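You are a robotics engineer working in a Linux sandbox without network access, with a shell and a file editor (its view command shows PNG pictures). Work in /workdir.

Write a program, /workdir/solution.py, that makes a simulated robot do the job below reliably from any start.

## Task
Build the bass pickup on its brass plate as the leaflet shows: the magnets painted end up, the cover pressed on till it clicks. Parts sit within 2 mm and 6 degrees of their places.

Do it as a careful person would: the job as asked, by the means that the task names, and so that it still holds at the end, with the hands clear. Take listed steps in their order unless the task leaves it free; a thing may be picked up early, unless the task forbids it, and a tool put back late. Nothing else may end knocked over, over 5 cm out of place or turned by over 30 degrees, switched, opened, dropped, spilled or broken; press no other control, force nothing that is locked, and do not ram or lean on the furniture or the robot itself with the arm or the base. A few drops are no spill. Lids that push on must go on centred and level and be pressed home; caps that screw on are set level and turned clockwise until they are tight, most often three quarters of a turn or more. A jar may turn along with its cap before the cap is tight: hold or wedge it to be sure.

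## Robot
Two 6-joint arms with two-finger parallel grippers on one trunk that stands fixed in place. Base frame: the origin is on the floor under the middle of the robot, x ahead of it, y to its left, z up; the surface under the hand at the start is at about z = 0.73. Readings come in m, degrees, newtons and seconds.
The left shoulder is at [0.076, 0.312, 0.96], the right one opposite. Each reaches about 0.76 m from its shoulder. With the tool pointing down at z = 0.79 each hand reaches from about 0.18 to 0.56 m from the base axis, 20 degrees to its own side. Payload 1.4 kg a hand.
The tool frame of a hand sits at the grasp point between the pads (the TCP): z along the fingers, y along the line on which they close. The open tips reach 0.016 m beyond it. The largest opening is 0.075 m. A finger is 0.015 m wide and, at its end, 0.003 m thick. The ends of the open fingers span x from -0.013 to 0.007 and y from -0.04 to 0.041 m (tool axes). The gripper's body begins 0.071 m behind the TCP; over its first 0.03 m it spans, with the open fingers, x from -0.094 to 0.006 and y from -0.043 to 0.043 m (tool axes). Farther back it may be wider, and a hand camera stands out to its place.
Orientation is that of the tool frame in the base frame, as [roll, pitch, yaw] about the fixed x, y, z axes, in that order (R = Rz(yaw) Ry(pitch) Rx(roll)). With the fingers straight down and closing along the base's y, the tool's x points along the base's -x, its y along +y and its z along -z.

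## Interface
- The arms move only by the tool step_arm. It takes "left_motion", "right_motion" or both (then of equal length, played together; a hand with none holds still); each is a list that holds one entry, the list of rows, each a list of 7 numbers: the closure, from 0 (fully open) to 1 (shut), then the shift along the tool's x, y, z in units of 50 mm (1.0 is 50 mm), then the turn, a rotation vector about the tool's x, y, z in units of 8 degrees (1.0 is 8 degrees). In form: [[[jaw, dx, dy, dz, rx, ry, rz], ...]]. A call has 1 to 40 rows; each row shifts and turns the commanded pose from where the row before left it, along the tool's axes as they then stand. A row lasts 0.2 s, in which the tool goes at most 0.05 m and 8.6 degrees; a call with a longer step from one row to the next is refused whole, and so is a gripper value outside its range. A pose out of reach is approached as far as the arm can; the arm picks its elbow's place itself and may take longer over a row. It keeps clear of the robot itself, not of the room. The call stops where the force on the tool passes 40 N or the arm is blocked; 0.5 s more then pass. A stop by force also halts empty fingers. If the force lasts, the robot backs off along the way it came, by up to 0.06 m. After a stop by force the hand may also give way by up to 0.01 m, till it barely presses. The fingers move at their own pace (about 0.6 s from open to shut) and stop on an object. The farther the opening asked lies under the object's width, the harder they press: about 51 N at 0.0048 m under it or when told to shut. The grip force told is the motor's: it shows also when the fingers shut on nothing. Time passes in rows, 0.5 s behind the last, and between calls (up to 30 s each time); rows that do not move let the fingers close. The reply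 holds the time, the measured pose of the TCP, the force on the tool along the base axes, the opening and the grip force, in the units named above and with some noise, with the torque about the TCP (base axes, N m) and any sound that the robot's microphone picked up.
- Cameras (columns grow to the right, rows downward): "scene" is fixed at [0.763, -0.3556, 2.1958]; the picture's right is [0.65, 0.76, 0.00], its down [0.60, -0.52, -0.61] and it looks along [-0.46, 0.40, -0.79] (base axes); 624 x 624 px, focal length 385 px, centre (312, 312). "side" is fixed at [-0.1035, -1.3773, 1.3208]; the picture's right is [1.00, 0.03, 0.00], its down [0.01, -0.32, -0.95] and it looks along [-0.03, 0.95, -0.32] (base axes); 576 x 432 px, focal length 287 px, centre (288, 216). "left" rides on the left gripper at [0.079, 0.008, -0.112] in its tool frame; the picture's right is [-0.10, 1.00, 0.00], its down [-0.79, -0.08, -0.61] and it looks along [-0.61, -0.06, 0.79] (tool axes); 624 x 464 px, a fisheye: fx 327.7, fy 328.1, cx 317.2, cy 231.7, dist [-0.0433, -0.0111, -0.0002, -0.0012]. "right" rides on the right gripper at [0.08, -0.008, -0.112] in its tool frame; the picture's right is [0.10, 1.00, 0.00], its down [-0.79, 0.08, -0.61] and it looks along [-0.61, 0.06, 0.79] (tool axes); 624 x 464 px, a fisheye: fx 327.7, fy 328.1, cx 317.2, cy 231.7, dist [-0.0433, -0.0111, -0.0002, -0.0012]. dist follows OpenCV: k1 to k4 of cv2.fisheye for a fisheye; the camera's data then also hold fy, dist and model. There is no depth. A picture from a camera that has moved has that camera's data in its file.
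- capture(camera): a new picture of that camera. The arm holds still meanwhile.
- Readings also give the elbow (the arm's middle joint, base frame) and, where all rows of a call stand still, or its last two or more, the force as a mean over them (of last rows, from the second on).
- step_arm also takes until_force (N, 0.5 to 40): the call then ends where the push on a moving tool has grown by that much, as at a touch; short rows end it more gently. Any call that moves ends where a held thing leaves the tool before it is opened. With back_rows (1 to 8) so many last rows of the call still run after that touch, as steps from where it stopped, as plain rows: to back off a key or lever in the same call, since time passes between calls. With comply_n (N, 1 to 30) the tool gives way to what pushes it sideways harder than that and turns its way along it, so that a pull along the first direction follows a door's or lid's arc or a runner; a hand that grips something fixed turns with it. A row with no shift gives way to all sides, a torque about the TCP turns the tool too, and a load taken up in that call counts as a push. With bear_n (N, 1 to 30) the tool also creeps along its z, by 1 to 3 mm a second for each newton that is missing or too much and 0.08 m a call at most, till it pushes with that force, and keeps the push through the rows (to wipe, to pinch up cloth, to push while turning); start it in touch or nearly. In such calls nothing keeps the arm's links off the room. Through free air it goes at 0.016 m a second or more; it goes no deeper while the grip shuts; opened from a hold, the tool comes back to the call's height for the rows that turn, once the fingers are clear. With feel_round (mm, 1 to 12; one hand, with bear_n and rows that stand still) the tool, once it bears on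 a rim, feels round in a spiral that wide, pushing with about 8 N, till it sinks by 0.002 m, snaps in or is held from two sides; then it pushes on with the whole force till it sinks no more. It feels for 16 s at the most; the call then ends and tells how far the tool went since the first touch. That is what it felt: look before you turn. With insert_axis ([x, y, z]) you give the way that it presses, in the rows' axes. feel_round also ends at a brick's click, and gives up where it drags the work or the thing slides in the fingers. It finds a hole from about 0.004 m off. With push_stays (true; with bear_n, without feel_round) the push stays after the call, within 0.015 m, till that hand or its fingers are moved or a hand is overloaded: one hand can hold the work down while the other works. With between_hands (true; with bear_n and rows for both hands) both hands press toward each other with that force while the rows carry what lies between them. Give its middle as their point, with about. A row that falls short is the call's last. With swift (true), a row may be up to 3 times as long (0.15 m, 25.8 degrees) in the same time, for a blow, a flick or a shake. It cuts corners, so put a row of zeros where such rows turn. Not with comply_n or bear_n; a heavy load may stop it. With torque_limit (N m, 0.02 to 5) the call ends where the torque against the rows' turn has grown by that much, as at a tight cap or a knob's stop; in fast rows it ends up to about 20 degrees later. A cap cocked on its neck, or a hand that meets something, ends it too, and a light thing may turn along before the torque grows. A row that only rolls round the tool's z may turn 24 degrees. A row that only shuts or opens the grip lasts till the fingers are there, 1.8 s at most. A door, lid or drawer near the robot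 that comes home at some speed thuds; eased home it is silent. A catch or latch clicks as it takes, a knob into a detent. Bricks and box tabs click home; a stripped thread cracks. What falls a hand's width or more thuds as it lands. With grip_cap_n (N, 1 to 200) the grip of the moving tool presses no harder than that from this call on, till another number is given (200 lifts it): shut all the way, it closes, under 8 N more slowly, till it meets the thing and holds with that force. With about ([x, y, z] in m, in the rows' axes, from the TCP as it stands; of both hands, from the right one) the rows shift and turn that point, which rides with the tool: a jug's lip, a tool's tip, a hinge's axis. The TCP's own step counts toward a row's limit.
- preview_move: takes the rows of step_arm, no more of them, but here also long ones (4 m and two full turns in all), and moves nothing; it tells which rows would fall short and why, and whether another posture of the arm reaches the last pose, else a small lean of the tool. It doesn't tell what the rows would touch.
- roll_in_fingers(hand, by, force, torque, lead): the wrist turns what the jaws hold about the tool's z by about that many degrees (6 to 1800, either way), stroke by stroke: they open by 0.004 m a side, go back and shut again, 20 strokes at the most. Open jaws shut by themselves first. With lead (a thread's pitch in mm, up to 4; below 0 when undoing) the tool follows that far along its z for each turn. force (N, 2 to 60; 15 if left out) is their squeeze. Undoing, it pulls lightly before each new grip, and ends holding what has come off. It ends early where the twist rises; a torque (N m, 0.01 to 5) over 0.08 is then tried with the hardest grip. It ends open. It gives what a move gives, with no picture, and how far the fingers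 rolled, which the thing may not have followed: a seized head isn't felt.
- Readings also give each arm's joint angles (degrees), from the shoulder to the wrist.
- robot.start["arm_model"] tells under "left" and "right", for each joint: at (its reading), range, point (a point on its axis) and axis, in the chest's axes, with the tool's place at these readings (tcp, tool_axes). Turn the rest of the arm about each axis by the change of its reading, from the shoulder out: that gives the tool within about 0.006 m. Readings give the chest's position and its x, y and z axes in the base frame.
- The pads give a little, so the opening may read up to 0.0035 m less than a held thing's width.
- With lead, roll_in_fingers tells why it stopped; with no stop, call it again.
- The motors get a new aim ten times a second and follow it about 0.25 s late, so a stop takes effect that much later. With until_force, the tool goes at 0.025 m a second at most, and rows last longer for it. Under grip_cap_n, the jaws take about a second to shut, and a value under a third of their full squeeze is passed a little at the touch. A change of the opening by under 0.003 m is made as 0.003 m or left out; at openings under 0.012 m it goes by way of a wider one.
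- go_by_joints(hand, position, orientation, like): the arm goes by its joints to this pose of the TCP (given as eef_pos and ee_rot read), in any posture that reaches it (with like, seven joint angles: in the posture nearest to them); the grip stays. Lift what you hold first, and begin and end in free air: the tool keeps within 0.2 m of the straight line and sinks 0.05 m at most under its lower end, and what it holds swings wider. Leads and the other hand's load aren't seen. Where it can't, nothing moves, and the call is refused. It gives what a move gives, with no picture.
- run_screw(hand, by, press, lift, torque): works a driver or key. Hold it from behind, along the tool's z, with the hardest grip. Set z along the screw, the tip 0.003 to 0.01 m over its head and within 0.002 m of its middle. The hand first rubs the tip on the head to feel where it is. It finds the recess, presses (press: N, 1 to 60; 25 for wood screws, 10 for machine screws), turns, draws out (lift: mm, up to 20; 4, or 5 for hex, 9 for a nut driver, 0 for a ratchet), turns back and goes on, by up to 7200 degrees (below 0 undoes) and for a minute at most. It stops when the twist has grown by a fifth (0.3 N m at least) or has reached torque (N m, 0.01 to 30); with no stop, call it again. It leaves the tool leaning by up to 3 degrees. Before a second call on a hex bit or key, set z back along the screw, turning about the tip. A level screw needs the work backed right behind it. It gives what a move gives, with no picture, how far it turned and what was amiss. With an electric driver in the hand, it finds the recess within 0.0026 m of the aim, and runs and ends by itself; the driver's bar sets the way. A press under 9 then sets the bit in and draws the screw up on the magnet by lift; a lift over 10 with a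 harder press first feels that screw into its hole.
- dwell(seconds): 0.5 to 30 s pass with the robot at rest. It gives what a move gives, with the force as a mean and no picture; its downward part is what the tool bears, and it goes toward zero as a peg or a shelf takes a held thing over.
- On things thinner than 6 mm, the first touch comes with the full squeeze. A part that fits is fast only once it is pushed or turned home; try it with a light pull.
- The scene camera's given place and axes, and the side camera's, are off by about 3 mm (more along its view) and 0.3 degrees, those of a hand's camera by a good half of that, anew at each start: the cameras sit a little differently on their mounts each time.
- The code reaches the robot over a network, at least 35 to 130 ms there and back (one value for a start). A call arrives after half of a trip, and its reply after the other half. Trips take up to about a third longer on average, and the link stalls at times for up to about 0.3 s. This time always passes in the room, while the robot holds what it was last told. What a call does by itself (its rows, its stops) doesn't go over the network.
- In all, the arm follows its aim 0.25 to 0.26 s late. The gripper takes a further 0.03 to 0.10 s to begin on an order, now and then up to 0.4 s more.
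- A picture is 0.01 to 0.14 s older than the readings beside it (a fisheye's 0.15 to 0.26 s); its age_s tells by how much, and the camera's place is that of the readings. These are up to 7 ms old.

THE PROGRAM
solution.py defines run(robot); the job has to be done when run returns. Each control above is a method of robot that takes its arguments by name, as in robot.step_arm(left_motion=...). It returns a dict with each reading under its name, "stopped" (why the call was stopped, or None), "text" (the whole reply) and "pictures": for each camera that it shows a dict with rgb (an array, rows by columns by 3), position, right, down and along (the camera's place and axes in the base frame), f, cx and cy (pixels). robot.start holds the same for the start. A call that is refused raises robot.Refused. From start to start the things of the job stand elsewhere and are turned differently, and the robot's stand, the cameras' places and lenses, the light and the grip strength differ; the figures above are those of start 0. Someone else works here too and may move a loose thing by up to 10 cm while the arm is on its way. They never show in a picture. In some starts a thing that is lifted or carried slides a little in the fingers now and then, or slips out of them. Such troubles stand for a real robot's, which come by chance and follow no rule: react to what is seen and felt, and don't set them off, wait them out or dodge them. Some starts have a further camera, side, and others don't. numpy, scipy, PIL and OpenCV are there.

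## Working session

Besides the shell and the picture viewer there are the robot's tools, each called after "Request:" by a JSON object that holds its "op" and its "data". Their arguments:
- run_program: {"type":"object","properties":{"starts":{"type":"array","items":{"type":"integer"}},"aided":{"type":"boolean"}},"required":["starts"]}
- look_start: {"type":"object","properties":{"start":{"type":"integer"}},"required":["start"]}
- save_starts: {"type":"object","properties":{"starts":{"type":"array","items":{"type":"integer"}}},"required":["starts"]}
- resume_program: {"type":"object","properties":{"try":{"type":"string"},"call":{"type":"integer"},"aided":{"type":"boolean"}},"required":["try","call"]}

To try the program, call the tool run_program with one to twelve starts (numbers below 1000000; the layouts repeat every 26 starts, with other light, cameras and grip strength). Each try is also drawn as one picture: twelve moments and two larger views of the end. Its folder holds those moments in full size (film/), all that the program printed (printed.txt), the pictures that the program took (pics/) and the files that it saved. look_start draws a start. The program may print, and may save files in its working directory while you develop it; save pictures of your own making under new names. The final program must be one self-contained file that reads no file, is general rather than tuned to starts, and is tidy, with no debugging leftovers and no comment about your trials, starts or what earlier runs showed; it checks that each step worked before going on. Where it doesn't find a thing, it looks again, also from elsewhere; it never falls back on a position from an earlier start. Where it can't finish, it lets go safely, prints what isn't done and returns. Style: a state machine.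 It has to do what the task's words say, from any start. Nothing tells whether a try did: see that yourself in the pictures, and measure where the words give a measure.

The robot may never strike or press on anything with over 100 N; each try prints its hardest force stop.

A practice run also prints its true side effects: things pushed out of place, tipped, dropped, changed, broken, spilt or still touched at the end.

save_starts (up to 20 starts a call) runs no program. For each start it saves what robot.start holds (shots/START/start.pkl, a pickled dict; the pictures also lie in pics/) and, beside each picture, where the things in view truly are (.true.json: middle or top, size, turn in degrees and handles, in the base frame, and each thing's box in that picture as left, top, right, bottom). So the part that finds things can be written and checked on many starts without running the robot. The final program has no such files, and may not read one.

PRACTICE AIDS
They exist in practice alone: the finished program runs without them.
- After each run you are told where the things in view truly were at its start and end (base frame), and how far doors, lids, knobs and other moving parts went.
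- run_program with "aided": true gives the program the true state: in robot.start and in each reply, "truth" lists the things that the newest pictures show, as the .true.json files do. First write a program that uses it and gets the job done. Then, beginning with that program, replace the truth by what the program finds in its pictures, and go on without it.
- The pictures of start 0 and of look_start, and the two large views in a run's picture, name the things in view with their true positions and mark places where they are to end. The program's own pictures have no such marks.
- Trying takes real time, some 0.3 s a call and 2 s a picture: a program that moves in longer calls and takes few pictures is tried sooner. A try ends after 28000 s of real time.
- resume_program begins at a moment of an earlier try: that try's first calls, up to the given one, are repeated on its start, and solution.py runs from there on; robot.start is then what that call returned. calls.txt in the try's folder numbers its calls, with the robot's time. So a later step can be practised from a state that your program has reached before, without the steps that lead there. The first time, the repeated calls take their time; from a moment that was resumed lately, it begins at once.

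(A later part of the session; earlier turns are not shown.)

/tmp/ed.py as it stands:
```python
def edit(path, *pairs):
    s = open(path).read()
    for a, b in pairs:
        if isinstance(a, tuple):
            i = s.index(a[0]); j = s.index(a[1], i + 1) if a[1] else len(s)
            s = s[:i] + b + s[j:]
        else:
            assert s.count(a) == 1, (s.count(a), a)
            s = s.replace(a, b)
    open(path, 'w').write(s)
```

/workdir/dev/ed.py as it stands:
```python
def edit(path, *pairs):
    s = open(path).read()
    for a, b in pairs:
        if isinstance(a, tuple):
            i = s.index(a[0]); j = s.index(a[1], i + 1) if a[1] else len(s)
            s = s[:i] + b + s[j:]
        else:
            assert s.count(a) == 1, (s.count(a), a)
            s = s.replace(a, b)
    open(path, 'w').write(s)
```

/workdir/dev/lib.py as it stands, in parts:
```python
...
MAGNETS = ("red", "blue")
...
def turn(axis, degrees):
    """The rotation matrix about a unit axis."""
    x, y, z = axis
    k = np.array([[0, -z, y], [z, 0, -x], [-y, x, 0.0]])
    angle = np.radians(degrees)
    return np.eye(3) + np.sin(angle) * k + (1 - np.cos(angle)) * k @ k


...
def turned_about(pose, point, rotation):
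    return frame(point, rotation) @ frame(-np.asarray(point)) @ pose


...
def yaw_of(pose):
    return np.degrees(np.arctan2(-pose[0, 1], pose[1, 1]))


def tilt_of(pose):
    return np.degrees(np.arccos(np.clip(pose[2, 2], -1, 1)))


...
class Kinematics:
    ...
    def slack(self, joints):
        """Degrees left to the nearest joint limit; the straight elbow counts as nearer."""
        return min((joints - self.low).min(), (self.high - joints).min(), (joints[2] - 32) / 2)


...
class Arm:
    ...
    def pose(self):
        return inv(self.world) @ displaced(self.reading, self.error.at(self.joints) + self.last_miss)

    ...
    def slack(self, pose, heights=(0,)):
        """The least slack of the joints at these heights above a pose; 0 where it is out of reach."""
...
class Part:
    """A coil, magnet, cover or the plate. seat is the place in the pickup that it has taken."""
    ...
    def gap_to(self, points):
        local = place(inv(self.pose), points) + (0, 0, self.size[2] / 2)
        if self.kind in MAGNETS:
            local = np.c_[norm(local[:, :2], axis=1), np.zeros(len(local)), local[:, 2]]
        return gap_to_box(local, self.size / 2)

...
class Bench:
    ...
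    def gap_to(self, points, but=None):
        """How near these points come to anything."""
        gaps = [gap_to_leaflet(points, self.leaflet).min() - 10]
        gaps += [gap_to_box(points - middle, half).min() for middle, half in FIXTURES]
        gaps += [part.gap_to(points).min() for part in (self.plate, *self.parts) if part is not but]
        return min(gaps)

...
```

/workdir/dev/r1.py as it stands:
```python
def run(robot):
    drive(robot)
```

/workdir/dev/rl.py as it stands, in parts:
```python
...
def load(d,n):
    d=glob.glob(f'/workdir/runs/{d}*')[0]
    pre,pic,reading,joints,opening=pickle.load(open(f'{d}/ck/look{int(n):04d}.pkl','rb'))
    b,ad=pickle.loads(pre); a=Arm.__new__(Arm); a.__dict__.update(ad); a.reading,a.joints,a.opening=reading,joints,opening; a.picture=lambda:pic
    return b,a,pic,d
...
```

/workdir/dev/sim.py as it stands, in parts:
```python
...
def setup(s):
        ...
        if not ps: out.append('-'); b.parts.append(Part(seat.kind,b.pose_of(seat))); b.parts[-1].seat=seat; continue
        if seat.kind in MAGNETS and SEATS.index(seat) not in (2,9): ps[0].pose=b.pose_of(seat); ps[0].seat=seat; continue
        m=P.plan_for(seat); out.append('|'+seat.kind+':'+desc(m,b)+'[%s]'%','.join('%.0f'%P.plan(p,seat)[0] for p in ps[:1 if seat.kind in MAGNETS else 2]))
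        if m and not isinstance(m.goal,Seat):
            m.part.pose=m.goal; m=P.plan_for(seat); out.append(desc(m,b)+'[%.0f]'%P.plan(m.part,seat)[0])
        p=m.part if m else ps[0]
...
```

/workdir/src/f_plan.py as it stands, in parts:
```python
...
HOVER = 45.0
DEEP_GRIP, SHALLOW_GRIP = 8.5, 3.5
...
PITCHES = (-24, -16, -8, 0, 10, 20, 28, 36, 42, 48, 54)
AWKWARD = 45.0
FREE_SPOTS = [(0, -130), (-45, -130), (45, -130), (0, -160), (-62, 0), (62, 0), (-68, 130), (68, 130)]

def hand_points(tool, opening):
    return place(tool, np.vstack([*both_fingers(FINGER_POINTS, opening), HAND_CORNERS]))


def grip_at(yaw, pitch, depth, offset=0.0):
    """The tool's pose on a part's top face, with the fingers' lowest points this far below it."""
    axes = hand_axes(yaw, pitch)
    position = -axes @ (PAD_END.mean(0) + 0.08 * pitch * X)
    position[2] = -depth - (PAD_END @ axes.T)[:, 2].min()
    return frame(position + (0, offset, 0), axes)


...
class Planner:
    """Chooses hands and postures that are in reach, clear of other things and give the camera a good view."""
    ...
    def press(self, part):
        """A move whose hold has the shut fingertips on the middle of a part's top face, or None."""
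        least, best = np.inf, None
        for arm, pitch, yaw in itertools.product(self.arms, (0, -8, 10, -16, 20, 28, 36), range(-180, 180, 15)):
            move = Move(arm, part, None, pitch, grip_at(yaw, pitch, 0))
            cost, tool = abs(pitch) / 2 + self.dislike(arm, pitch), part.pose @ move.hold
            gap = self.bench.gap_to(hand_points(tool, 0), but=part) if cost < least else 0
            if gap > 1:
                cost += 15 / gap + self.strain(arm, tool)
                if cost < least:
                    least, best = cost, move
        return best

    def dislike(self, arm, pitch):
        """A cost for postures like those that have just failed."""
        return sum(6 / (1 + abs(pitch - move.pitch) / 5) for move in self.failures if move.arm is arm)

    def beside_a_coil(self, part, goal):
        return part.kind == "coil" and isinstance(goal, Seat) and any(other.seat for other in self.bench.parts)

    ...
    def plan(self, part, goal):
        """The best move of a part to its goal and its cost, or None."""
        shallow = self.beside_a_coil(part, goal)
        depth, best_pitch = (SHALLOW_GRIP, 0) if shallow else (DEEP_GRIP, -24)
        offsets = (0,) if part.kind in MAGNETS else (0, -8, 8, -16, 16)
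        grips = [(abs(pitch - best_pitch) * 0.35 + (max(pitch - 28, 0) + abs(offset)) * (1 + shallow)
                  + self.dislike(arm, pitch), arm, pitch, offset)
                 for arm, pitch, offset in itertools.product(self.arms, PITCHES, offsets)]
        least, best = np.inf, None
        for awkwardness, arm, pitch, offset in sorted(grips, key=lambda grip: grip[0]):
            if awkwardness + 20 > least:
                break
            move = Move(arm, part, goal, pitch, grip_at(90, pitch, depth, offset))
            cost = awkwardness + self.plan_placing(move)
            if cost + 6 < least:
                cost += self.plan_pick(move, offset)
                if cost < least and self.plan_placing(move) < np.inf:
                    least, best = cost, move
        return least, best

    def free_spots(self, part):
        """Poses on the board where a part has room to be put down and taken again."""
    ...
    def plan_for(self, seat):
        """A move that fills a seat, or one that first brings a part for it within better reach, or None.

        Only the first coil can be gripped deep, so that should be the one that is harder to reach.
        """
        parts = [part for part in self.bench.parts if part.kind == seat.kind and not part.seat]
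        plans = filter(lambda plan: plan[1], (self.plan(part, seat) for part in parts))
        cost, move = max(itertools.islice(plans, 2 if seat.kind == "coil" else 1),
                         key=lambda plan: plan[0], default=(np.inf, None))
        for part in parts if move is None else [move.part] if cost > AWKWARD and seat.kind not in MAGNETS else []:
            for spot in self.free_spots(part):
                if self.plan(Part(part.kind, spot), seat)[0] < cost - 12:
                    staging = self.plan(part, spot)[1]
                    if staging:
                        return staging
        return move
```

```bash
cd /workdir && python3 - <<'E'
import sys; sys.path.insert(0,'dev')
from ed import edit
edit('src/f_plan.py',
('\nAWKWARD = 45.0',''),
(('        shallow = self.beside_a_coil(part, goal)\n        depth, best','        least, best = np.inf, None\n        for awk'),'''        depth, best_pitch, steepest, offsets = DEEP_GRIP, -24, 42, (0, -8, 8, -16, 16)
        if self.beside_a_coil(part, goal):
            depth, best_pitch, steepest, offsets = SHALLOW_GRIP, 0, 28, (0, -8, 8)
        elif part.kind in MAGNETS:
            offsets = (0,)
        elif not isinstance(goal, Seat):
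            steepest, offsets = 54, (0, -10, 10, -20, 20, -30, 30)
        grips = [(abs(pitch - best_pitch) * 0.35 + abs(offset) + self.dislike(arm, pitch), arm, pitch, offset)
                 for arm, pitch, offset in itertools.product(self.arms, PITCHES, offsets) if pitch <= steepest]
'''),
(('        plans = filter(lambda plan',None),'''        plans = (self.plan(part, seat) for part in parts)
        plans = list(itertools.islice((plan for plan in plans if plan[1]), 2 if seat.kind == "coil" else 1))
        if plans:
            return max(plans, key=lambda plan: plan[0])[1]
        for part in parts:
            for spot in self.free_spots(part):
                move = self.plan(Part(part.kind, spot), seat)[1] and self.plan(part, spot)[1]
                if move:
                    return move
        return None

'''))
E
dev/build.sh dev/r1.py; cat > /tmp/d7.py <<'E'
import sys; sys.path.insert(0,'/workdir/dev')
from sim import *
arms,b,c=setup(7); P=Planner(arms,b)
for p in b.parts[:3]: print(p.kind,p.pose[:3,3],yaw_of(p.pose),tilt_of(p.pose))
far=[p for p in b.parts if p.kind=='coil' and p.pose[0,3]>80][0]
a=arms[0]
for pitch in (-30,-24,0,20,36,42,48,54,60):
  for yaw in (-90,90):
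    for off in (0,-30,30):
        row=[]
        for roll in (-36,-30,-24,-18,-12,0,12,18,24,30,36):
            hold=grip_at(yaw,pitch,8.5,off); pick=far.pose@turned_about(hold,(0,0,-4),turn(Y,roll))
            s=a.slack(pick,(0,HOVER))
            if s>1: row.append('r%d s%.0f g%.1f'%(roll,s,b.gap_to(hand_points(pick,30),but=far)))
        if row: print(pitch,yaw,off,row)
E
python3 /tmp/d7.py
```

```text
coil [ 110.  -200.     8.7] -15.751459532422642 35.0
coil [  10. -135.   14.] -5.0 0.0
cover [ -52. -135.   16.] 3.0000000000000004 0.0
60 90 -30 ['r-36 s2 g15.2']
```

```bash
cd /workdir && ls shots/7/pics; python3 - <<'E'
import json,glob
for f in glob.glob('shots/7/pics/*scene*.true.json'):
    for t in json.load(open(f))['things']: print({k:v for k,v in t.items() if k in('name','centre','size','yaw','tilt','box')})
E
ls runs | grep "start7$"; ls runs/*start7/pics | head -20
```

```text
000_left.json
000_left.png
000_left.true.json
000_right.json
000_right.png
000_right.true.json
000_scene.json
000_scene.png
000_scene.true.json
000_side.json
000_side.png
000_side.true.json
{'name': 'wound coil', 'centre': [0.656, -0.1, 0.742], 'size': [0.086, 0.021, 0.014], 'yaw': -109.0, 'tilt': 35, 'box': [475, 439, 500, 461]}
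{'name': 'wound coil', 'centre': [0.56, -0.035, 0.746], 'size': [0.086, 0.021, 0.014], 'yaw': -95.0, 'tilt': 0, 'box': [448, 415, 465, 436]}
{'name': 'blue pole magnet', 'centre': [0.574, 0.247, 0.748], 'size': [0.01, 0.01, 0.018], 'yaw': -90.0, 'tilt': 0}
{'name': 'red pole magnet', 'centre': [0.574, 0.279, 0.749], 'size': [0.01, 0.01, 0.02], 'yaw': -90.0, 'tilt': 0}
{'name': 'red pole magnet', 'centre': [0.526, 0.215, 0.749], 'size': [0.01, 0.01, 0.02], 'yaw': -90.0, 'tilt': 0}
{'name': 'blue pole magnet', 'centre': [0.526, 0.279, 0.748], 'size': [0.01, 0.01, 0.018], 'yaw': -90.0, 'tilt': 0}
{'name': 'blue pole magnet', 'centre': [0.574, 0.215, 0.748], 'size': [0.01, 0.01, 0.018], 'yaw': -90.0, 'tilt': 0}
{'name': 'red pole magnet', 'centre': [0.574, 0.183, 0.749], 'size': [0.01, 0.01, 0.02], 'yaw': -90.0, 'tilt': 0}
{'name': 'red pole magnet', 'centre': [0.526, 0.247, 0.749], 'size': [0.01, 0.01, 0.02], 'yaw': -90.0, 'tilt': 0}
{'name': 'blue pole magnet', 'centre': [0.526, 0.183, 0.748], 'size': [0.01, 0.01, 0.018], 'yaw': -90.0, 'tilt': 0}
{'name': 'black pickup cover', 'centre': [0.498, -0.035, 0.747], 'size': [0.091, 0.049, 0.016], 'yaw': -87.0, 'tilt': 0, 'box': [422, 406, 447, 432]}
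{'name': 'yellow band t-shirt', 'centre': [0.655, 0.564, 0.765], 'box': [495, 310, 559, 358]}
{'name': 'orange cloth', 'centre': [0.719, -0.314, 0.749], 'box': [451, 489, 544, 537]}
{'name': 'orange pick tin', 'centre': [0.5, -0.36, 0.552], 'size': [0.059, 0.041, 0.017], 'yaw': -95.0, 'tilt': 0, 'box': [380, 558, 396, 567]}
007_start7
014_start7
runs/007_start7/pics:
000_left.json
000_left.png
000_right.json
000_right.png
000_scene.json
000_scene.png
000_side.json
000_side.png
003_right.json
003_right.png
007_left.json
007_left.png
011_right.json
011_right.png
014_right.json
014_right.png
019_left.json
019_left.png
023_left.json
```

```bash
cd /workdir && ls runs/014_start7/pics | grep png | tr '\n' ' '; python3 - <<'E'
import cv2,glob,numpy as np
fs=sorted(glob.glob('runs/007_start7/pics/0*_right.png'))[1:4]+sorted(glob.glob('runs/014_start7/pics/0*_right.png'))[1:4]
ims=[cv2.imread(f)[::-1,::-1].copy() for f in fs]
while len(ims)<6: ims.append(ims[0]*0)
cv2.imwrite('/tmp/p.png',np.vstack([np.hstack(ims[:3]),np.hstack(ims[3:6])]))
E
```

```text
000_left.png 000_right.png 000_scene.png 000_side.png 
```

View /tmp/p.png

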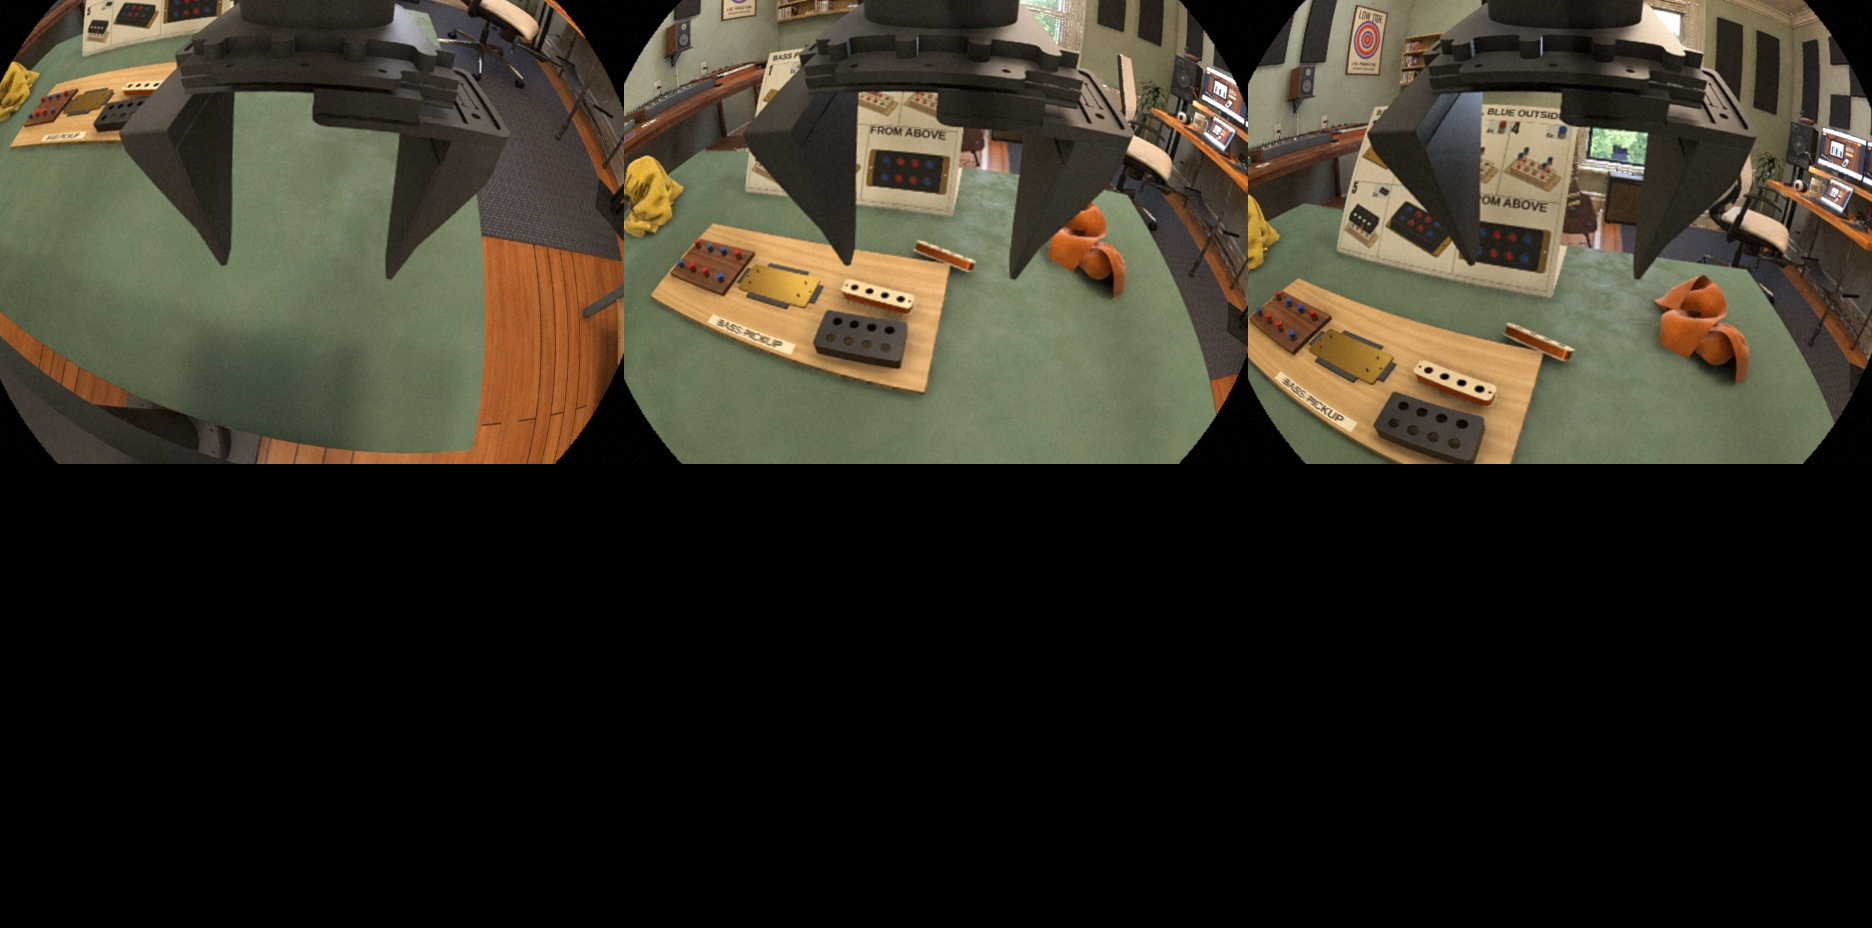

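```bash
cd /workdir && sed -i "s/+'\[%s\]'%','.join('%.0f'%P.plan(p,seat)\[0\] for p in ps\[:1 if seat.kind in MAGNETS else 2\]))/)/; s/+'\[%.0f\]'%P.plan(m.part,seat)\[0\])/)/" dev/sim.py && sed -i "s/if seat.kind in MAGNETS and SEATS.index(seat) not in (2,9)/if seat.kind in MAGNETS/" dev/sim.py && (OMP_NUM_THREADS=1 timeout 560 python3 dev/sim.py 0 1 3 4 6 11 12 14 10 > /tmp/s1.txt 2>&1 & OMP_NUM_THREADS=1 timeout 560 python3 dev/sim.py 15 16 17 18 20 22 23 24 25 > /tmp/s2.txt 2>&1; wait); cat /tmp/s1.txt /tmp/s2.txt | sed 's/press.*insp[^ ]* [^ ]* [^ ]*//'
```

```text
0 (550, -50) |coil:rp42s26/10 |coil:rp-16s27/9 |cover:rp36s38/11  6s
1 (500, 0) |coil:rp42s18/20 |coil:rp20s36/12 |cover:rp28s21/15  7s
3 (500, -100) |coil:lp42r12s6/10 |coil:rp0s23/14 |cover:rp-16s22/14  6s
4 (500, 50) |coil:rp36s45/11 |coil:lp10s45/13 |cover:lp28s15/20  6s
6 (550, 50) |coil:lp-24r12s3/9 |coil:lp28r18s7/11 |cover:lp42s24/13  9s
11 (550, 0) |coil:rp42s19/5 |coil:lp-24s38/5 |cover:rp-24s24/5  5s
12 (500, 50) |coil:rp42s36/15 |coil:lp28s9/22 |cover:lp28s15/20  6s
14 (550, 50) |coil:lp-24s6/9 |coil:STAGE:rp54s19/18 lp28r18s9/10 |cover:rp42s40/5  12s
10 (500, -100) |coil:rp-8s15/12 |coil:rp20s20/23 |cover:rp-24s33/16  4s
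15 (550, 0) |coil:lp42s46/5 |coil:rp-24s16/5 |cover:rp42s46/9  8s
16 (550, 0) |coil:lp-24r18s5/5 |coil:rp28s24/4 |cover:rp-24s29/5  7s
17 (550, 0) |coil:lp42r18s5/7 |coil:rp-24s8/5 |cover:rp42s36/9  9s
18 (500, 0) |coil:rp42r18s10/20 |coil:rp20s14/12 |cover:rp28s28/15  9s
20 (550, -50) |coil:rp42s42/10 |coil:rp28s19/10 |cover:rp-24s25/11  6s
22 (550, 0) |coil:rp42s10/5 |coil:rp-24s13/5 |cover:rp-24s25/5  6s
23 (500, 50) |coil:rp42r18s38/15 |coil:rp28s25/11 |cover:lp36s19/23  11s
24 (500, 50) |coil:rp42s38/15 |coil:lp28s9/22 |cover:rp36s48/14  9s
25 (500, 0) |coil:lp42s12/20 |coil:rp28s24/17 |cover:rp28s34/15  5s
```

Request:
{"op": "run_program", "data": {"starts": [27,40,42,43,9,4], "aided": true}}

```text
start 27: the program ran to its end; ended at 595 s after 397 calls; force stops 0; side effects: none; picture: runs/020_start27/film.png
truly, at the start (base frame, m): wound coil middle [0.604, -0.11, 0.744], turned -164.0 degrees; wound coil middle [0.483, -0.239, 0.737], turned 26.0 degrees; black pickup cover middle [0.488, -0.121, 0.747], turned -64.0 degrees; brass pickup plate middle [0.5, 0.0, 0.743], turned -90.0 degrees; pickup kit board middle [0.5, 0.0, 0.738], turned -90.0 degrees
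truly, at the end (base frame, m): wound coil middle [0.511, 0.004, 0.749], turned -90.0 degrees; wound coil middle [0.489, 0.004, 0.749], turned 90.0 degrees; blue pole magnet middle [0.489, 0.033, 0.751], turned 116.0 degrees; red pole magnet middle [0.489, 0.014, 0.752], turned -87.0 degrees; blue pole magnet middle [0.511, 0.033, 0.751], turned 116.0 degrees; blue pole magnet middle [0.489, -0.024, 0.751], turned -79.0 degrees; red pole magnet middle [0.489, -0.005, 0.752], turned -87.0 degrees; red pole magnet middle [0.511, 0.014, 0.752], turned 115.0 degrees; blue pole magnet middle [0.511, -0.024, 0.751], turned -84.0 degrees; black pickup cover middle [0.5, 0.004, 0.75], turned 89.0 degrees; yellow band t-shirt middle [0.605, 0.464, 0.765], its own corners (two of the hem, then the upper outer ends) [[0.6, 0.383, 0.732], [0.582, 0.459, 0.731], [0.703, 0.48, 0.731], [0.532, 0.403, 0.733]], the middle of its top edge [0.658, 0.556, 0.732], 17% lying open; orange cloth middle [0.669, -0.414, 0.749], its own corners [[0.575, -0.448, 0.731], [0.646, -0.493, 0.731], [0.696, -0.379, 0.753], [0.62, -0.387, 0.731]], 22% lying open; pickup kit board middle [0.5, 0.004, 0.738], turned -90.0 degrees; brass pickup plate middle [0.5, 0.004, 0.743], turned -90.0 degrees
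The pickup is built, and its cover has clicked.

start 40: the program ran to its end; ended at 937 s after 591 calls; force stops 0; side effects: none; picture: runs/020_start40/film.png
truly, at the start (base frame, m): wound coil middle [0.659, -0.155, 0.744], turned 27.0 degrees; wound coil middle [0.408, -0.086, 0.737], turned 74.0 degrees; blue pole magnet middle [0.574, 0.197, 0.748], turned -90.0 degrees; red pole magnet middle [0.574, 0.229, 0.749], turned -90.0 degrees; red pole magnet middle [0.526, 0.165, 0.749], turned -90.0 degrees; blue pole magnet middle [0.526, 0.229, 0.748], turned -90.0 degrees; blue pole magnet middle [0.574, 0.165, 0.748], turned -90.0 degrees; red pole magnet middle [0.574, 0.133, 0.749], turned -90.0 degrees; red pole magnet middle [0.526, 0.197, 0.749], turned -90.0 degrees; blue pole magnet middle [0.526, 0.133, 0.748], turned -90.0 degrees; black pickup cover middle [0.552, -0.183, 0.743], turned -9.0 degrees; pickup kit board middle [0.55, 0.05, 0.738], turned -90.0 degrees; brass pickup plate middle [0.55, 0.05, 0.743], turned -90.0 degrees
truly, at the end (base frame, m): wound coil middle [0.537, 0.052, 0.749], turned 91.0 degrees; blue pole magnet middle [0.537, 0.081, 0.751], turned -100.0 degrees; red pole magnet middle [0.537, 0.062, 0.752], turned -108.0 degrees; red pole magnet middle [0.56, 0.042, 0.752], turned 57.0 degrees; blue pole magnet middle [0.559, 0.08, 0.751], turned -89.0 degrees; blue pole magnet middle [0.538, 0.023, 0.751], turned -110.0 degrees; red pole magnet middle [0.537, 0.042, 0.752], turned 31.0 degrees; red pole magnet middle [0.56, 0.061, 0.752], turned -91.0 degrees; blue pole magnet middle [0.56, 0.023, 0.751], turned -78.0 degrees; black pickup cover middle [0.549, 0.052, 0.75], turned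 91.0 degrees; pickup kit board middle [0.549, 0.051, 0.738], turned -90.0 degrees; brass pickup plate middle [0.549, 0.052, 0.743], turned -89.0 degrees; yellow band t-shirt middle [0.655, 0.514, 0.765], its own corners (two of the hem, then the upper outer ends) [[0.651, 0.433, 0.732], [0.632, 0.509, 0.731], [0.753, 0.53, 0.731], [0.582, 0.453, 0.733]], the middle of its top edge [0.708, 0.606, 0.732], 17% lying open; order board middle [0.545, -0.41, 0.539], turned -90.0 degrees
The pickup is built, and its cover has clicked.

start 42: the program ran to its end; ended at 612 s after 414 calls; force stops 0; side effects: none; picture: runs/020_start42/film.png
truly, at the start (base frame, m): wound coil middle [0.642, 0.195, 0.746], turned 88.0 degrees; wound coil middle [0.597, -0.221, 0.743], turned 17.0 degrees; blue pole magnet middle [0.574, 0.147, 0.748], turned -90.0 degrees; red pole magnet middle [0.574, 0.179, 0.749], turned -90.0 degrees; red pole magnet middle [0.526, 0.115, 0.749], turned -90.0 degrees; blue pole magnet middle [0.526, 0.179, 0.748], turned -90.0 degrees; blue pole magnet middle [0.574, 0.115, 0.748], turned -90.0 degrees; red pole magnet middle [0.574, 0.083, 0.749], turned -90.0 degrees; red pole magnet middle [0.526, 0.147, 0.749], turned -90.0 degrees; black pickup cover middle [0.468, -0.15, 0.747], turned 96.0 degrees; pickup kit board middle [0.55, 0.0, 0.738], turned -90.0 degrees; brass pickup plate middle [0.55, 0.0, 0.743], turned -90.0 degrees; yellow band t-shirt middle [0.655, 0.464, 0.765], its own corners (two of the hem, then the upper outer ends) [[0.65, 0.383, 0.732], [0.632, 0.459, 0.731], [0.753, 0.48, 0.731], [0.582, 0.403, 0.733]], the middle of its top edge [0.708, 0.556, 0.732], 17% lying open
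truly, at the end (base frame, m): wound coil middle [0.56, 0.006, 0.749], turned 90.0 degrees; wound coil middle [0.538, 0.006, 0.749], turned 90.0 degrees; blue pole magnet middle [0.537, 0.034, 0.751], turned -109.0 degrees; red pole magnet middle [0.537, 0.015, 0.752], turned -108.0 degrees; red pole magnet middle [0.56, -0.004, 0.752], turned -89.0 degrees; blue pole magnet middle [0.56, 0.034, 0.751], turned 119.0 degrees; blue pole magnet middle [0.537, -0.023, 0.751], turned -91.0 degrees; red pole magnet middle [0.537, -0.004, 0.752], turned -94.0 degrees; red pole magnet middle [0.559, 0.015, 0.752], turned -92.0 degrees; blue pole magnet middle [0.56, -0.023, 0.751], turned -97.0 degrees; black pickup cover middle [0.548, 0.005, 0.75], turned 90.0 degrees; yellow band t-shirt middle [0.655, 0.464, 0.765], its own corners (two of the hem, then the upper outer ends) [[0.65, 0.383, 0.732], [0.632, 0.459, 0.731], [0.753, 0.48, 0.731], [0.582, 0.403, 0.733]], the middle of its top edge [0.708, 0.556, 0.732], 17% lying open; pickup kit board middle [0.548, 0.005, 0.738], turned -90.0 degrees
The pickup is built, and its cover has clicked.

start 43: the program ran to its end; ended at 468 s after 206 calls; force stops 0; side effects: none; picture: runs/020_start43/film.png
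truly, at the start (base frame, m): wound coil middle [0.655, 0.057, 0.744], turned -52.0 degrees; wound coil middle [0.522, -0.127, 0.746], turned 141.0 degrees; red pole magnet middle [0.526, 0.115, 0.749], turned -90.0 degrees; blue pole magnet middle [0.526, 0.179, 0.748], turned -90.0 degrees; red pole magnet middle [0.574, 0.083, 0.749], turned -90.0 degrees; red pole magnet middle [0.526, 0.147, 0.749], turned -90.0 degrees; blue pole magnet middle [0.526, 0.083, 0.748], turned -90.0 degrees; black pickup cover middle [0.562, -0.233, 0.744], turned -22.0 degrees; brass pickup plate middle [0.55, 0.0, 0.743], turned -90.0 degrees; pickup kit board middle [0.55, 0.0, 0.738], turned -90.0 degrees
truly, at the end (base frame, m): wound coil middle [0.655, 0.057, 0.744], turned -52.0 degrees; wound coil middle [0.561, 0.0, 0.749], turned -90.0 degrees; blue pole magnet middle [0.574, 0.147, 0.748], turned -90.0 degrees; red pole magnet middle [0.574, 0.179, 0.749], turned -90.0 degrees; red pole magnet middle [0.526, 0.115, 0.749], turned -90.0 degrees; blue pole magnet middle [0.526, 0.179, 0.748], turned -90.0 degrees; blue pole magnet middle [0.574, 0.115, 0.748], turned -90.0 degrees; red pole magnet middle [0.574, 0.083, 0.749], turned -90.0 degrees; red pole magnet middle [0.526, 0.147, 0.749], turned -90.0 degrees; blue pole magnet middle [0.526, 0.083, 0.748], turned -90.0 degrees; black pickup cover middle [0.562, -0.233, 0.744], turned -22.0 degrees; yellow band t-shirt middle [0.655, 0.464, 0.765], its own corners (two of the hem, then the upper outer ends) [[0.65, 0.383, 0.732], [0.632, 0.459, 0.731], [0.753, 0.48, 0.731], [0.582, 0.403, 0.733]], the middle of its top edge [0.708, 0.556, 0.732], 17% lying open; pickup kit board middle [0.55, 0.0, 0.738],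 turned -90.0 degrees
Not done: a coil part isn't in place; a red part isn't in place; a red part isn't in place; a red part isn't in place; a red part isn't in place; a blue part isn't in place; a blue part isn't in place; a blue part isn't in place; a blue part isn't in place; a cover part isn't in place (the coil part isn't between the fingers).

start 9: the program ran to its end; ended at 594 s after 393 calls; force stops 0; side effects: none; picture: runs/020_start9/film.png
truly, at the start (base frame, m): wound coil middle [0.586, -0.285, 0.746], turned -61.0 degrees; wound coil middle [0.51, -0.235, 0.746], turned -95.0 degrees; blue pole magnet middle [0.524, 0.047, 0.748], turned -90.0 degrees; red pole magnet middle [0.524, 0.079, 0.749], turned -90.0 degrees; red pole magnet middle [0.476, 0.015, 0.749], turned -90.0 degrees; blue pole magnet middle [0.476, 0.079, 0.748], turned -90.0 degrees; red pole magnet middle [0.524, -0.017, 0.749], turned -90.0 degrees; red pole magnet middle [0.476, 0.047, 0.749], turned -90.0 degrees; blue pole magnet middle [0.476, -0.017, 0.748], turned -90.0 degrees; black pickup cover middle [0.448, -0.235, 0.747], turned -87.0 degrees; brass pickup plate middle [0.5, -0.1, 0.743], turned -90.0 degrees; pickup kit board middle [0.5, -0.1, 0.738], turned -90.0 degrees; yellow band t-shirt middle [0.605, 0.364, 0.765], its own corners (two of the hem, then the upper outer ends) [[0.6, 0.283, 0.732], [0.582, 0.359, 0.731], [0.703, 0.38, 0.731], [0.532, 0.303, 0.733]], the middle of its top edge [0.658, 0.456, 0.732], 17% lying open
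truly, at the end (base frame, m): wound coil middle [0.51, -0.102, 0.749], turned 90.0 degrees; wound coil middle [0.488, -0.101, 0.749], turned -90.0 degrees; blue pole magnet middle [0.487, -0.073, 0.751], turned -91.0 degrees; red pole magnet middle [0.488, -0.111, 0.752], turned -90.0 degrees; red pole magnet middle [0.51, -0.111, 0.752], turned -111.0 degrees; blue pole magnet middle [0.509, -0.073, 0.751], turned -108.0 degrees; blue pole magnet middle [0.488, -0.13, 0.751], turned -92.0 degrees; red pole magnet middle [0.488, -0.092, 0.752], turned -93.0 degrees; red pole magnet middle [0.51, -0.092, 0.752], turned -100.0 degrees; blue pole magnet middle [0.51, -0.13, 0.751], turned 51.0 degrees; black pickup cover middle [0.499, -0.101, 0.75], turned -90.0 degrees; yellow band t-shirt middle [0.605, 0.364, 0.765], its own corners (two of the hem, then the upper outer ends) [[0.6, 0.283, 0.732], [0.582, 0.359, 0.731], [0.703, 0.38, 0.731], [0.532, 0.303, 0.733]], the middle of its top edge [0.658, 0.456, 0.732], 17% lying open; brass pickup plate middle [0.499, -0.101, 0.743], turned -90.0 degrees; pickup kit board middle [0.499, -0.101, 0.738], turned -90.0 degrees; orange cloth middle [0.669, -0.514, 0.749], its own corners [[0.575, -0.548, 0.731], [0.646, -0.593, 0.731], [0.696, -0.479, 0.753], [0.619, -0.487, 0.731]], 22% lying open
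The pickup is built, and its cover has clicked.

start 4: the program ran to its end; ended at 1027 s after 754 calls; force stops 0; side effects: wj pickup cover is still touched; picture: runs/020_start4/film.png
truly, at the start (base frame, m): wound coil middle [0.39, 0.149, 0.743], turned -54.0 degrees; wound coil middle [0.447, -0.171, 0.743], turned 163.0 degrees; blue pole magnet middle [0.524, 0.197, 0.748], turned -90.0 degrees; red pole magnet middle [0.524, 0.229, 0.749], turned -90.0 degrees; red pole magnet middle [0.476, 0.165, 0.749], turned -90.0 degrees; blue pole magnet middle [0.476, 0.229, 0.748], turned -90.0 degrees; blue pole magnet middle [0.524, 0.165, 0.748], turned -90.0 degrees; red pole magnet middle [0.524, 0.133, 0.749], turned -90.0 degrees; red pole magnet middle [0.476, 0.197, 0.749], turned -90.0 degrees; black pickup cover middle [0.448, -0.085, 0.747], turned -87.0 degrees; brass pickup plate middle [0.5, 0.05, 0.743], turned -90.0 degrees; pickup kit board middle [0.5, 0.05, 0.738], turned -90.0 degrees; yellow band t-shirt middle [0.605, 0.514, 0.765], its own corners (two of the hem, then the upper outer ends) [[0.601, 0.433, 0.732], [0.582, 0.509, 0.731], [0.703, 0.53, 0.731], [0.532, 0.453, 0.733]], the middle of its top edge [0.658, 0.606, 0.732], 17% lying open
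truly, at the end (base frame, m): wound coil middle [0.493, 0.05, 0.749], turned -90.0 degrees; wound coil middle [0.515, 0.05, 0.749], turned -90.0 degrees; blue pole magnet middle [0.493, 0.021, 0.751], turned -108.0 degrees; red pole magnet middle [0.493, 0.059, 0.752], turned -109.0 degrees; red pole magnet middle [0.515, 0.04, 0.752], turned -91.0 degrees; red pole magnet middle [0.493, 0.04, 0.752], turned -109.0 degrees; red pole magnet middle [0.515, 0.059, 0.752], turned -90.0 degrees; blue pole magnet middle [0.515, 0.021, 0.751], turned -92.0 degrees; black pickup cover middle [0.504, 0.05, 0.759], turned -90.0 degrees; brass pickup plate middle [0.504, 0.05, 0.743], turned -90.0 degrees; pickup kit board middle [0.504, 0.049, 0.738], turned -90.0 degrees; pickup leaflet middle [0.78, -0.017, 0.863], turned -87.0 degrees; yellow band t-shirt middle [0.605, 0.514, 0.765], its own corners (two of the hem, then the upper outer ends) [[0.601, 0.433, 0.732], [0.582, 0.509, 0.731], [0.703, 0.53, 0.731], [0.532, 0.453, 0.733]], the middle of its top edge [0.658, 0.606, 0.732], 17% lying open; orange cloth middle [0.669, -0.364, 0.749], its own corners [[0.575, -0.398, 0.731], [0.646, -0.443, 0.731], [0.696, -0.329, 0.753], [0.62, -0.337, 0.731]], 22% lying open; driver repair board middle [0.505, 0.22, 0.378], turned -90.0 degrees
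```

```bash
cd /workdir && for s in 27 40 42 43 9 4; do echo "== $s"; grep -E "STATE.*(recover|finish)|approach.*(coil|cover)|TRUTH" runs/020_start$s/log.txt | cut -c1-170; done
```

```text
== 27
STATE 35 t64 approach right coil(107.1 -111.8 9.9 y-69.3 t7.5) pitch 42 open 35 spin 0 way None 
STATE 66 t111 approach right coil(-16.7 -239.4 5.1 y-63.8 t2.1) pitch 28 open 35 spin 0 way None 
  TRUTH moved black pickup cover [ 488. -121.  747.] [ 488. -119.  747.]
  TRUTH moved pickup kit board [500.   0. 738.] [500.   2. 738.]
STATE 351 t509 approach right cover(-12.1 -120.7 16.8 y25.9 t1.1) pitch 28 open 63 spin -180 way [0.5 0.5 0. ] 
  TRUTH moved black pickup cover [ 488. -119.  747.] [ 486. -118.  747.]
STATE 396 t591 finish !! 0 None
== 40
STATE 13 t20 approach left coil(-142.5 -135.5 5.0 y-15.8 t2.4) pitch -24 open 35 spin 0 way None 
STATE 31 t49 recover !! 1 stopped in row 4 (left hand): the held thing left the tool; the commanded pose is now the measured one
STATE 36 t60 approach left coil(-109.4 -98.3 5.8 y-1.9 t2.4) pitch 42 open 35 spin 0 way None 
STATE 73 t118 approach right coil(114.8 -205.8 7.8 y-62.0 t8.4) pitch 54 open 35 spin 0 way None STAGE
STATE 88 t151 approach right coil(111.6 -205.1 8.6 y-62.6 t7.9) pitch 54 open 35 spin 0 way None STAGE
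STATE 95 t169 approach right coil(106.5 -210.3 12.7 y-63.4 t9.9) pitch 54 open 35 spin 0 way None STAGE
STATE 107 t189 recover !! 2.0 the coil part isn't between the fingers
STATE 117 t209 approach right coil(111.1 -204.2 8.8 y-63.1 t7.8) pitch 48 open 35 spin 0 way None STAGE
STATE 157 t274 approach left coil(1.0 -128.5 14.1 y-0.2 t0.3) pitch 28 open 35 spin 0 way None 
STATE 183 t314 recover !! 3.0 the grip on the coil part is amiss
STATE 185 t316 approach left coil(0.3 -126.9 14.7 y-0.7 t4.1) pitch 28 open 35 spin 0 way None 
STATE 189 t321 approach right coil(13.1 -129.4 14.1 y-0.3 t0.2) pitch -24 open 35 spin 0 way None 
STATE 500 t781 approach right cover(1.8 -235.1 12.0 y80.6 t9.7) pitch 36 open 63 spin -180 way None STAGE
  TRUTH moved black pickup cover [549. -75. 755.] [548. -80. 747.]
STATE 529 t832 approach left cover(-0.2 -131.3 15.9 y-0.1 t0.1) pitch 42 open 63 spin 0 way [0.5 0.5 0. ] 
  TRUTH moved black pickup cover [548. -80. 747.] [548. -80. 749.]
  TRUTH moved black pickup cover [548. -80. 749.] [549. -81. 747.]
STATE 587 t930 recover !! 1 stopped in row 9 (left hand): the arm was blocked (hand on something outside); the commanded pose is now the measured one
STATE 589 t932 finish !! 1 stopped in row 9 (left hand): the arm was blocked (hand on something outside); the commanded pose is now the measured one
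== 42
STATE 18 t29 approach left coil(92.2 195.0 13.6 y-2.0 t0.7) pitch 36 open 35 spin 0 way None 
STATE 58 t89 approach right coil(47.3 -222.8 11.6 y-73.1 t17.4) pitch 28 open 35 spin 0 way None 
  TRUTH moved black pickup cover [ 468. -150.  747.] [ 467. -146.  747.]
  TRUTH moved pickup kit board [550.   0. 738.] [548.   5. 738.]
STATE 368 t538 approach left cover(-81.7 -150.6 15.8 y6.4 t0.4) pitch 42 open 63 spin 0 way [0.5 0.5 0. ] 
STATE 410 t606 recover !! 1 stopped in row 10 (left hand): the arm was blocked (hand on something outside); the commanded pose is now the measured one
STATE 412 t608 finish !! 1 stopped in row 10 (left hand): the arm was blocked (hand on something outside); the commanded pose is now the measured one
== 43
STATE 22 t36 approach right coil(-28.2 -127.2 14.0 y51.2 t1.0) pitch -24 open 35 spin -180 way None 
STATE 52 t79 approach left coil(106.6 57.1 11.6 y38.3 t11.7) pitch 54 open 35 spin 0 way None STAGE
STATE 61 t105 approach left coil(104.8 63.2 12.3 y38.2 t12.2) pitch 54 open 35 spin 0 way None STAGE
STATE 73 t134 recover !! 1.5 the coil part isn't between the fingers
STATE 81 t149 approach left coil(107.4 57.6 10.0 y37.4 t10.0) pitch 54 open 35 spin 0 way None STAGE
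STATE 92 t184 recover !! 2.5 the coil part isn't between the fingers
STATE 100 t199 approach left coil(107.5 57.8 9.7 y37.3 t9.5) pitch 54 open 35 spin 0 way None STAGE
STATE 111 t234 recover !! 3.5 the coil part isn't between the fingers
STATE 118 t248 approach left coil(107.8 57.7 9.2 y37.2 t9.4) pitch 54 open 35 spin 0 way None STAGE
STATE 129 t283 recover !! 4.5 the coil part isn't between the fingers
STATE 136 t298 approach left coil(107.5 57.7 9.7 y37.4 t10.1) pitch 54 open 35 spin 0 way None STAGE
STATE 147 t334 recover !! 5.5 the coil part isn't between the fingers
STATE 154 t348 approach left coil(107.5 57.7 9.8 y37.4 t9.6) pitch 54 open 35 spin 0 way None STAGE
STATE 165 t376 recover !! 6.5 the coil part isn't between the fingers
STATE 173 t391 approach left coil(107.5 57.7 9.7 y37.1 t9.8) pitch 54 open 35 spin 0 way None STAGE
STATE 184 t419 recover !! 7.5 the coil part isn't between the fingers
STATE 192 t434 approach left coil(107.3 57.7 9.9 y37.5 t10.1) pitch 54 open 35 spin 0 way None STAGE
STATE 203 t462 finish !! 8.5 the coil part isn't between the fingers
== 9
STATE 13 t18 approach right coil(86.0 -185.3 14.0 y29.5 t1.4) pitch -24 open 35 spin -180 way None 
STATE 47 t71 approach right coil(9.9 -135.1 14.0 y-4.6 t1.9) pitch 0 open 35 spin 0 way None 
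STATE 153 t224 recover !! 1 stopped in row 5 (right hand): the held thing left the tool; the commanded pose is now the measured one
STATE 348 t516 approach right cover(-51.6 -134.3 17.2 y3.2 t0.4) pitch -24 open 63 spin 0 way [0.5 0.5 0. ] 
STATE 392 t591 finish !! 0 stopped in row 5 (right hand): the held thing left the tool; the commanded pose is now the measured one
== 4
STATE 13 t19 approach right coil(-52.9 -223.3 9.4 y73.3 t20.8) pitch 36 open 35 spin -180 way None 
STATE 44 t60 approach left coil(-110.6 101.5 8.6 y36.1 t7.4) pitch 10 open 35 spin 0 way None 
STATE 254 t342 recover !! 1 stopped in row 20 (left hand): the held thing left the tool; the commanded pose is now the measured one
  TRUTH moved black pickup cover [448. -85. 747.] [450. -86. 747.]
  TRUTH moved pickup kit board [500.  50. 738.] [503.  48. 738.]
STATE 411 t566 recover !! 1 the blue part doesn't go into its seat
STATE 430 t588 recover !! 2 the blue part doesn't show at its place
STATE 454 t615 approach left cover(-52.0 -134.8 16.1 y2.9 t0.3) pitch 28 open 63 spin 0 way [0.5 0.5 0. ] 
STATE 529 t718 recover !! 1 the cover part doesn't go into its seat
STATE 593 t804 recover !! 2 the cover part doesn't go into its seat
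STATE 656 t888 recover !! 3 the cover part doesn't go into its seat
  TRUTH moved black pickup cover [500. -82. 753.] [503. -80. 747.]
STATE 672 t906 approach right cover(0.6 -129.1 15.9 y0.1 t0.1) pitch 36 open 63 spin 0 way [0.5 0.5 0. ] 
```

```bash
cd /workdir && awk '/^STATE 14[0-9]/,/^STATE 17[0-9]/' runs/020_start9/log.txt | cut -c1-200 | head -30; echo ======; awk '/^STATE 24[5-9]/,/^STATE 27[0-9]/' runs/020_start4/log.txt | cut -c1-200 | head -40
```

```text
STATE 146 t215 surround 
 look 149 r ok corr [ 0.03  0.14  0.22 -0.02  0.07 -0.05] op 23.9 board:263/272,263/272  
  MISS [ 0.18  0.23  1.07  0.25 -0.29  0.05] lead [-1.79 -3.33 -2.33]
STATE 149 t220 grasp 
 look 152 r ok corr [ 0.02  0.14 -0.04  0.05 -0.03  0.06] op 8.2 board:264/273,264/273 coil:52/53  
  DEPTH 6.5 of 8.5
   TEXT 153 stopped in row 5 (right hand): the held thing left the tool; the commanded pose is now the measured one ['stopped in row 5 (right hand): the held thing left the tool; the commanded pose is
STATE 153 t224 recover !! 1 stopped in row 5 (right hand): the held thing left the tool; the commanded pose is now the measured one
STATE 154 t225 choose 
  parts plate(-0.3 -0.3 2.6 y-0.1 t0.0) cover(-51.4 -133.9 17.5 y2.8 t0.4) coil(-11.9 -0.5 16.6 y0.1 t0.0)* coil(10.4 -0.3 16.6 y-0.0 t0.0)* leaflet 168.6 magnets 7
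STATE 154 t225 survey 
 look 158 r ok corr [-0.42  0.33 -0.13 -0.06 -0.01  0.02] op 75.0 board:261/267,261/267  
STATE 158 t230 choose 
  parts plate(-0.3 -0.3 2.6 y-0.1 t0.0) cover(-51.4 -133.9 17.5 y2.8 t0.4) coil(-11.9 -0.5 16.6 y0.1 t0.0)* coil(10.4 -0.3 16.6 y-0.0 t0.0)* leaflet 168.6 magnets 8
STATE 158 t230 approach right red(24.0 179.0 19.5 y-0.0 t0.0) pitch 36 open 24 spin 0 way [-0.77 -0.64  0.  ] 
 look 162 r ok corr [ 0.85 -4.53 -4.69 -0.45  0.14 -0.29] op 23.1 board:16/124,..4..,125/130  
 look 165 r ok corr [-0.43  1.15  0.23  0.02 -0.    0.15] op 23.1 board:121/125,122/126  
  MISS [ 0.22  2.43  3.01 -0.04 -0.08 -0.03] lead [-0.04 -0.49 -3.42]
STATE 165 t245 surround 
 look 168 r ok corr [ 0.23  0.23  0.16 -0.02  0.01  0.01] op 23.1 board:135/137,134/136  
  MISS [ 0.2   0.41  0.67 -0.05 -0.06 -0.02] lead [-0.09 -0.58 -4.16]
STATE 168 t250 grasp 
 look 171 r ok corr [-0.01 -0.08  0.25 -0.08  0.02 -0.08] op 8.0 board:134/136,136/137  
  DEPTH 8.8 of 8.5
STATE 172 t254 carry 
======
STATE 246 t331 grasp 
 look 249 l ok corr [ 0.24  0.32 -0.15 -0.01  0.04  0.06] op 8.1 board:103/137,104/137  
  DEPTH 8.2 of 8.5
STATE 250 t335 carry 
 look 253 l ok corr [ 0.07 -0.75 -0.17  0.02  0.09 -0.07] op 8.1 board:111/146,112/146 held:8/14,7/14 load blue(-25.3 179.9 51.7 y0.0 t0.4) [-1.32  0.   10.78] 
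   TEXT 254 stopped in row 20 (left hand): the held thing left the tool; the commanded pose is now the measured one ['stopped in row 20 (left hand): the held thing left the tool; the commanded pose is
STATE 254 t342 recover !! 1 stopped in row 20 (left hand): the held thing left the tool; the commanded pose is now the measured one
STATE 254 t342 choose 
  parts plate(-0.1 0.3 2.6 y-0.2 t0.0) cover(-52.2 -135.0 15.5 y3.0 t0.8) coil(10.5 0.8 16.6 y-0.0 t0.0)* coil(-12.2 0.8 16.6 y0.4 t0.0)* leaflet 179.6 magnets 7
STATE 254 t342 survey 
 look 258 l ok corr [ 0.05 -0.8   0.06  0.09 -0.06  0.03] op 74.5 board:317/334,318/334  
STATE 258 t349 choose 
  parts plate(-0.1 0.3 2.6 y-0.2 t0.0) cover(-52.2 -135.0 15.5 y3.0 t0.8) coil(10.5 0.8 16.6 y-0.0 t0.0)* coil(-12.2 0.8 16.6 y0.4 t0.0)* leaflet 179.6 magnets 8
STATE 258 t349 approach left blue(24.0 115.0 17.5 y-0.0 t0.0) pitch -24 open 24 spin -160 way [-0.18 -0.98  0.  ] 
 look 262 l ok corr [-0.39 -0.83  0.83  0.11 -0.04 -0.06] op 23.8 board:215/226,214/227  
 look 265 l ok corr [ 0.33  0.53 -0.13 -0.01  0.06 -0.06] op 23.8 board:212/216,211/215  
  MISS [ 1.41  0.39  4.57 -0.07 -0.06  0.14] lead [-0.57  0.34 -3.96]
STATE 265 t359 surround 
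 look 268 l ok corr [ 0.28  0.98 -0.14 -0.01  0.08  0.07] op 23.8 board:207/209,207/209  
  MISS [ 0.08  0.45 -1.5  -0.12 -0.06 -0.05] lead [-0.44  0.36 -2.53]
STATE 268 t364 grasp 
 look 271 l ok corr [ 0.4   0.46 -0.36 -0.03  0.05  0.07] op 8.1 board:206/209,205/209  
  DEPTH 10.1 of 8.5
STATE 272 t368 carry 
```

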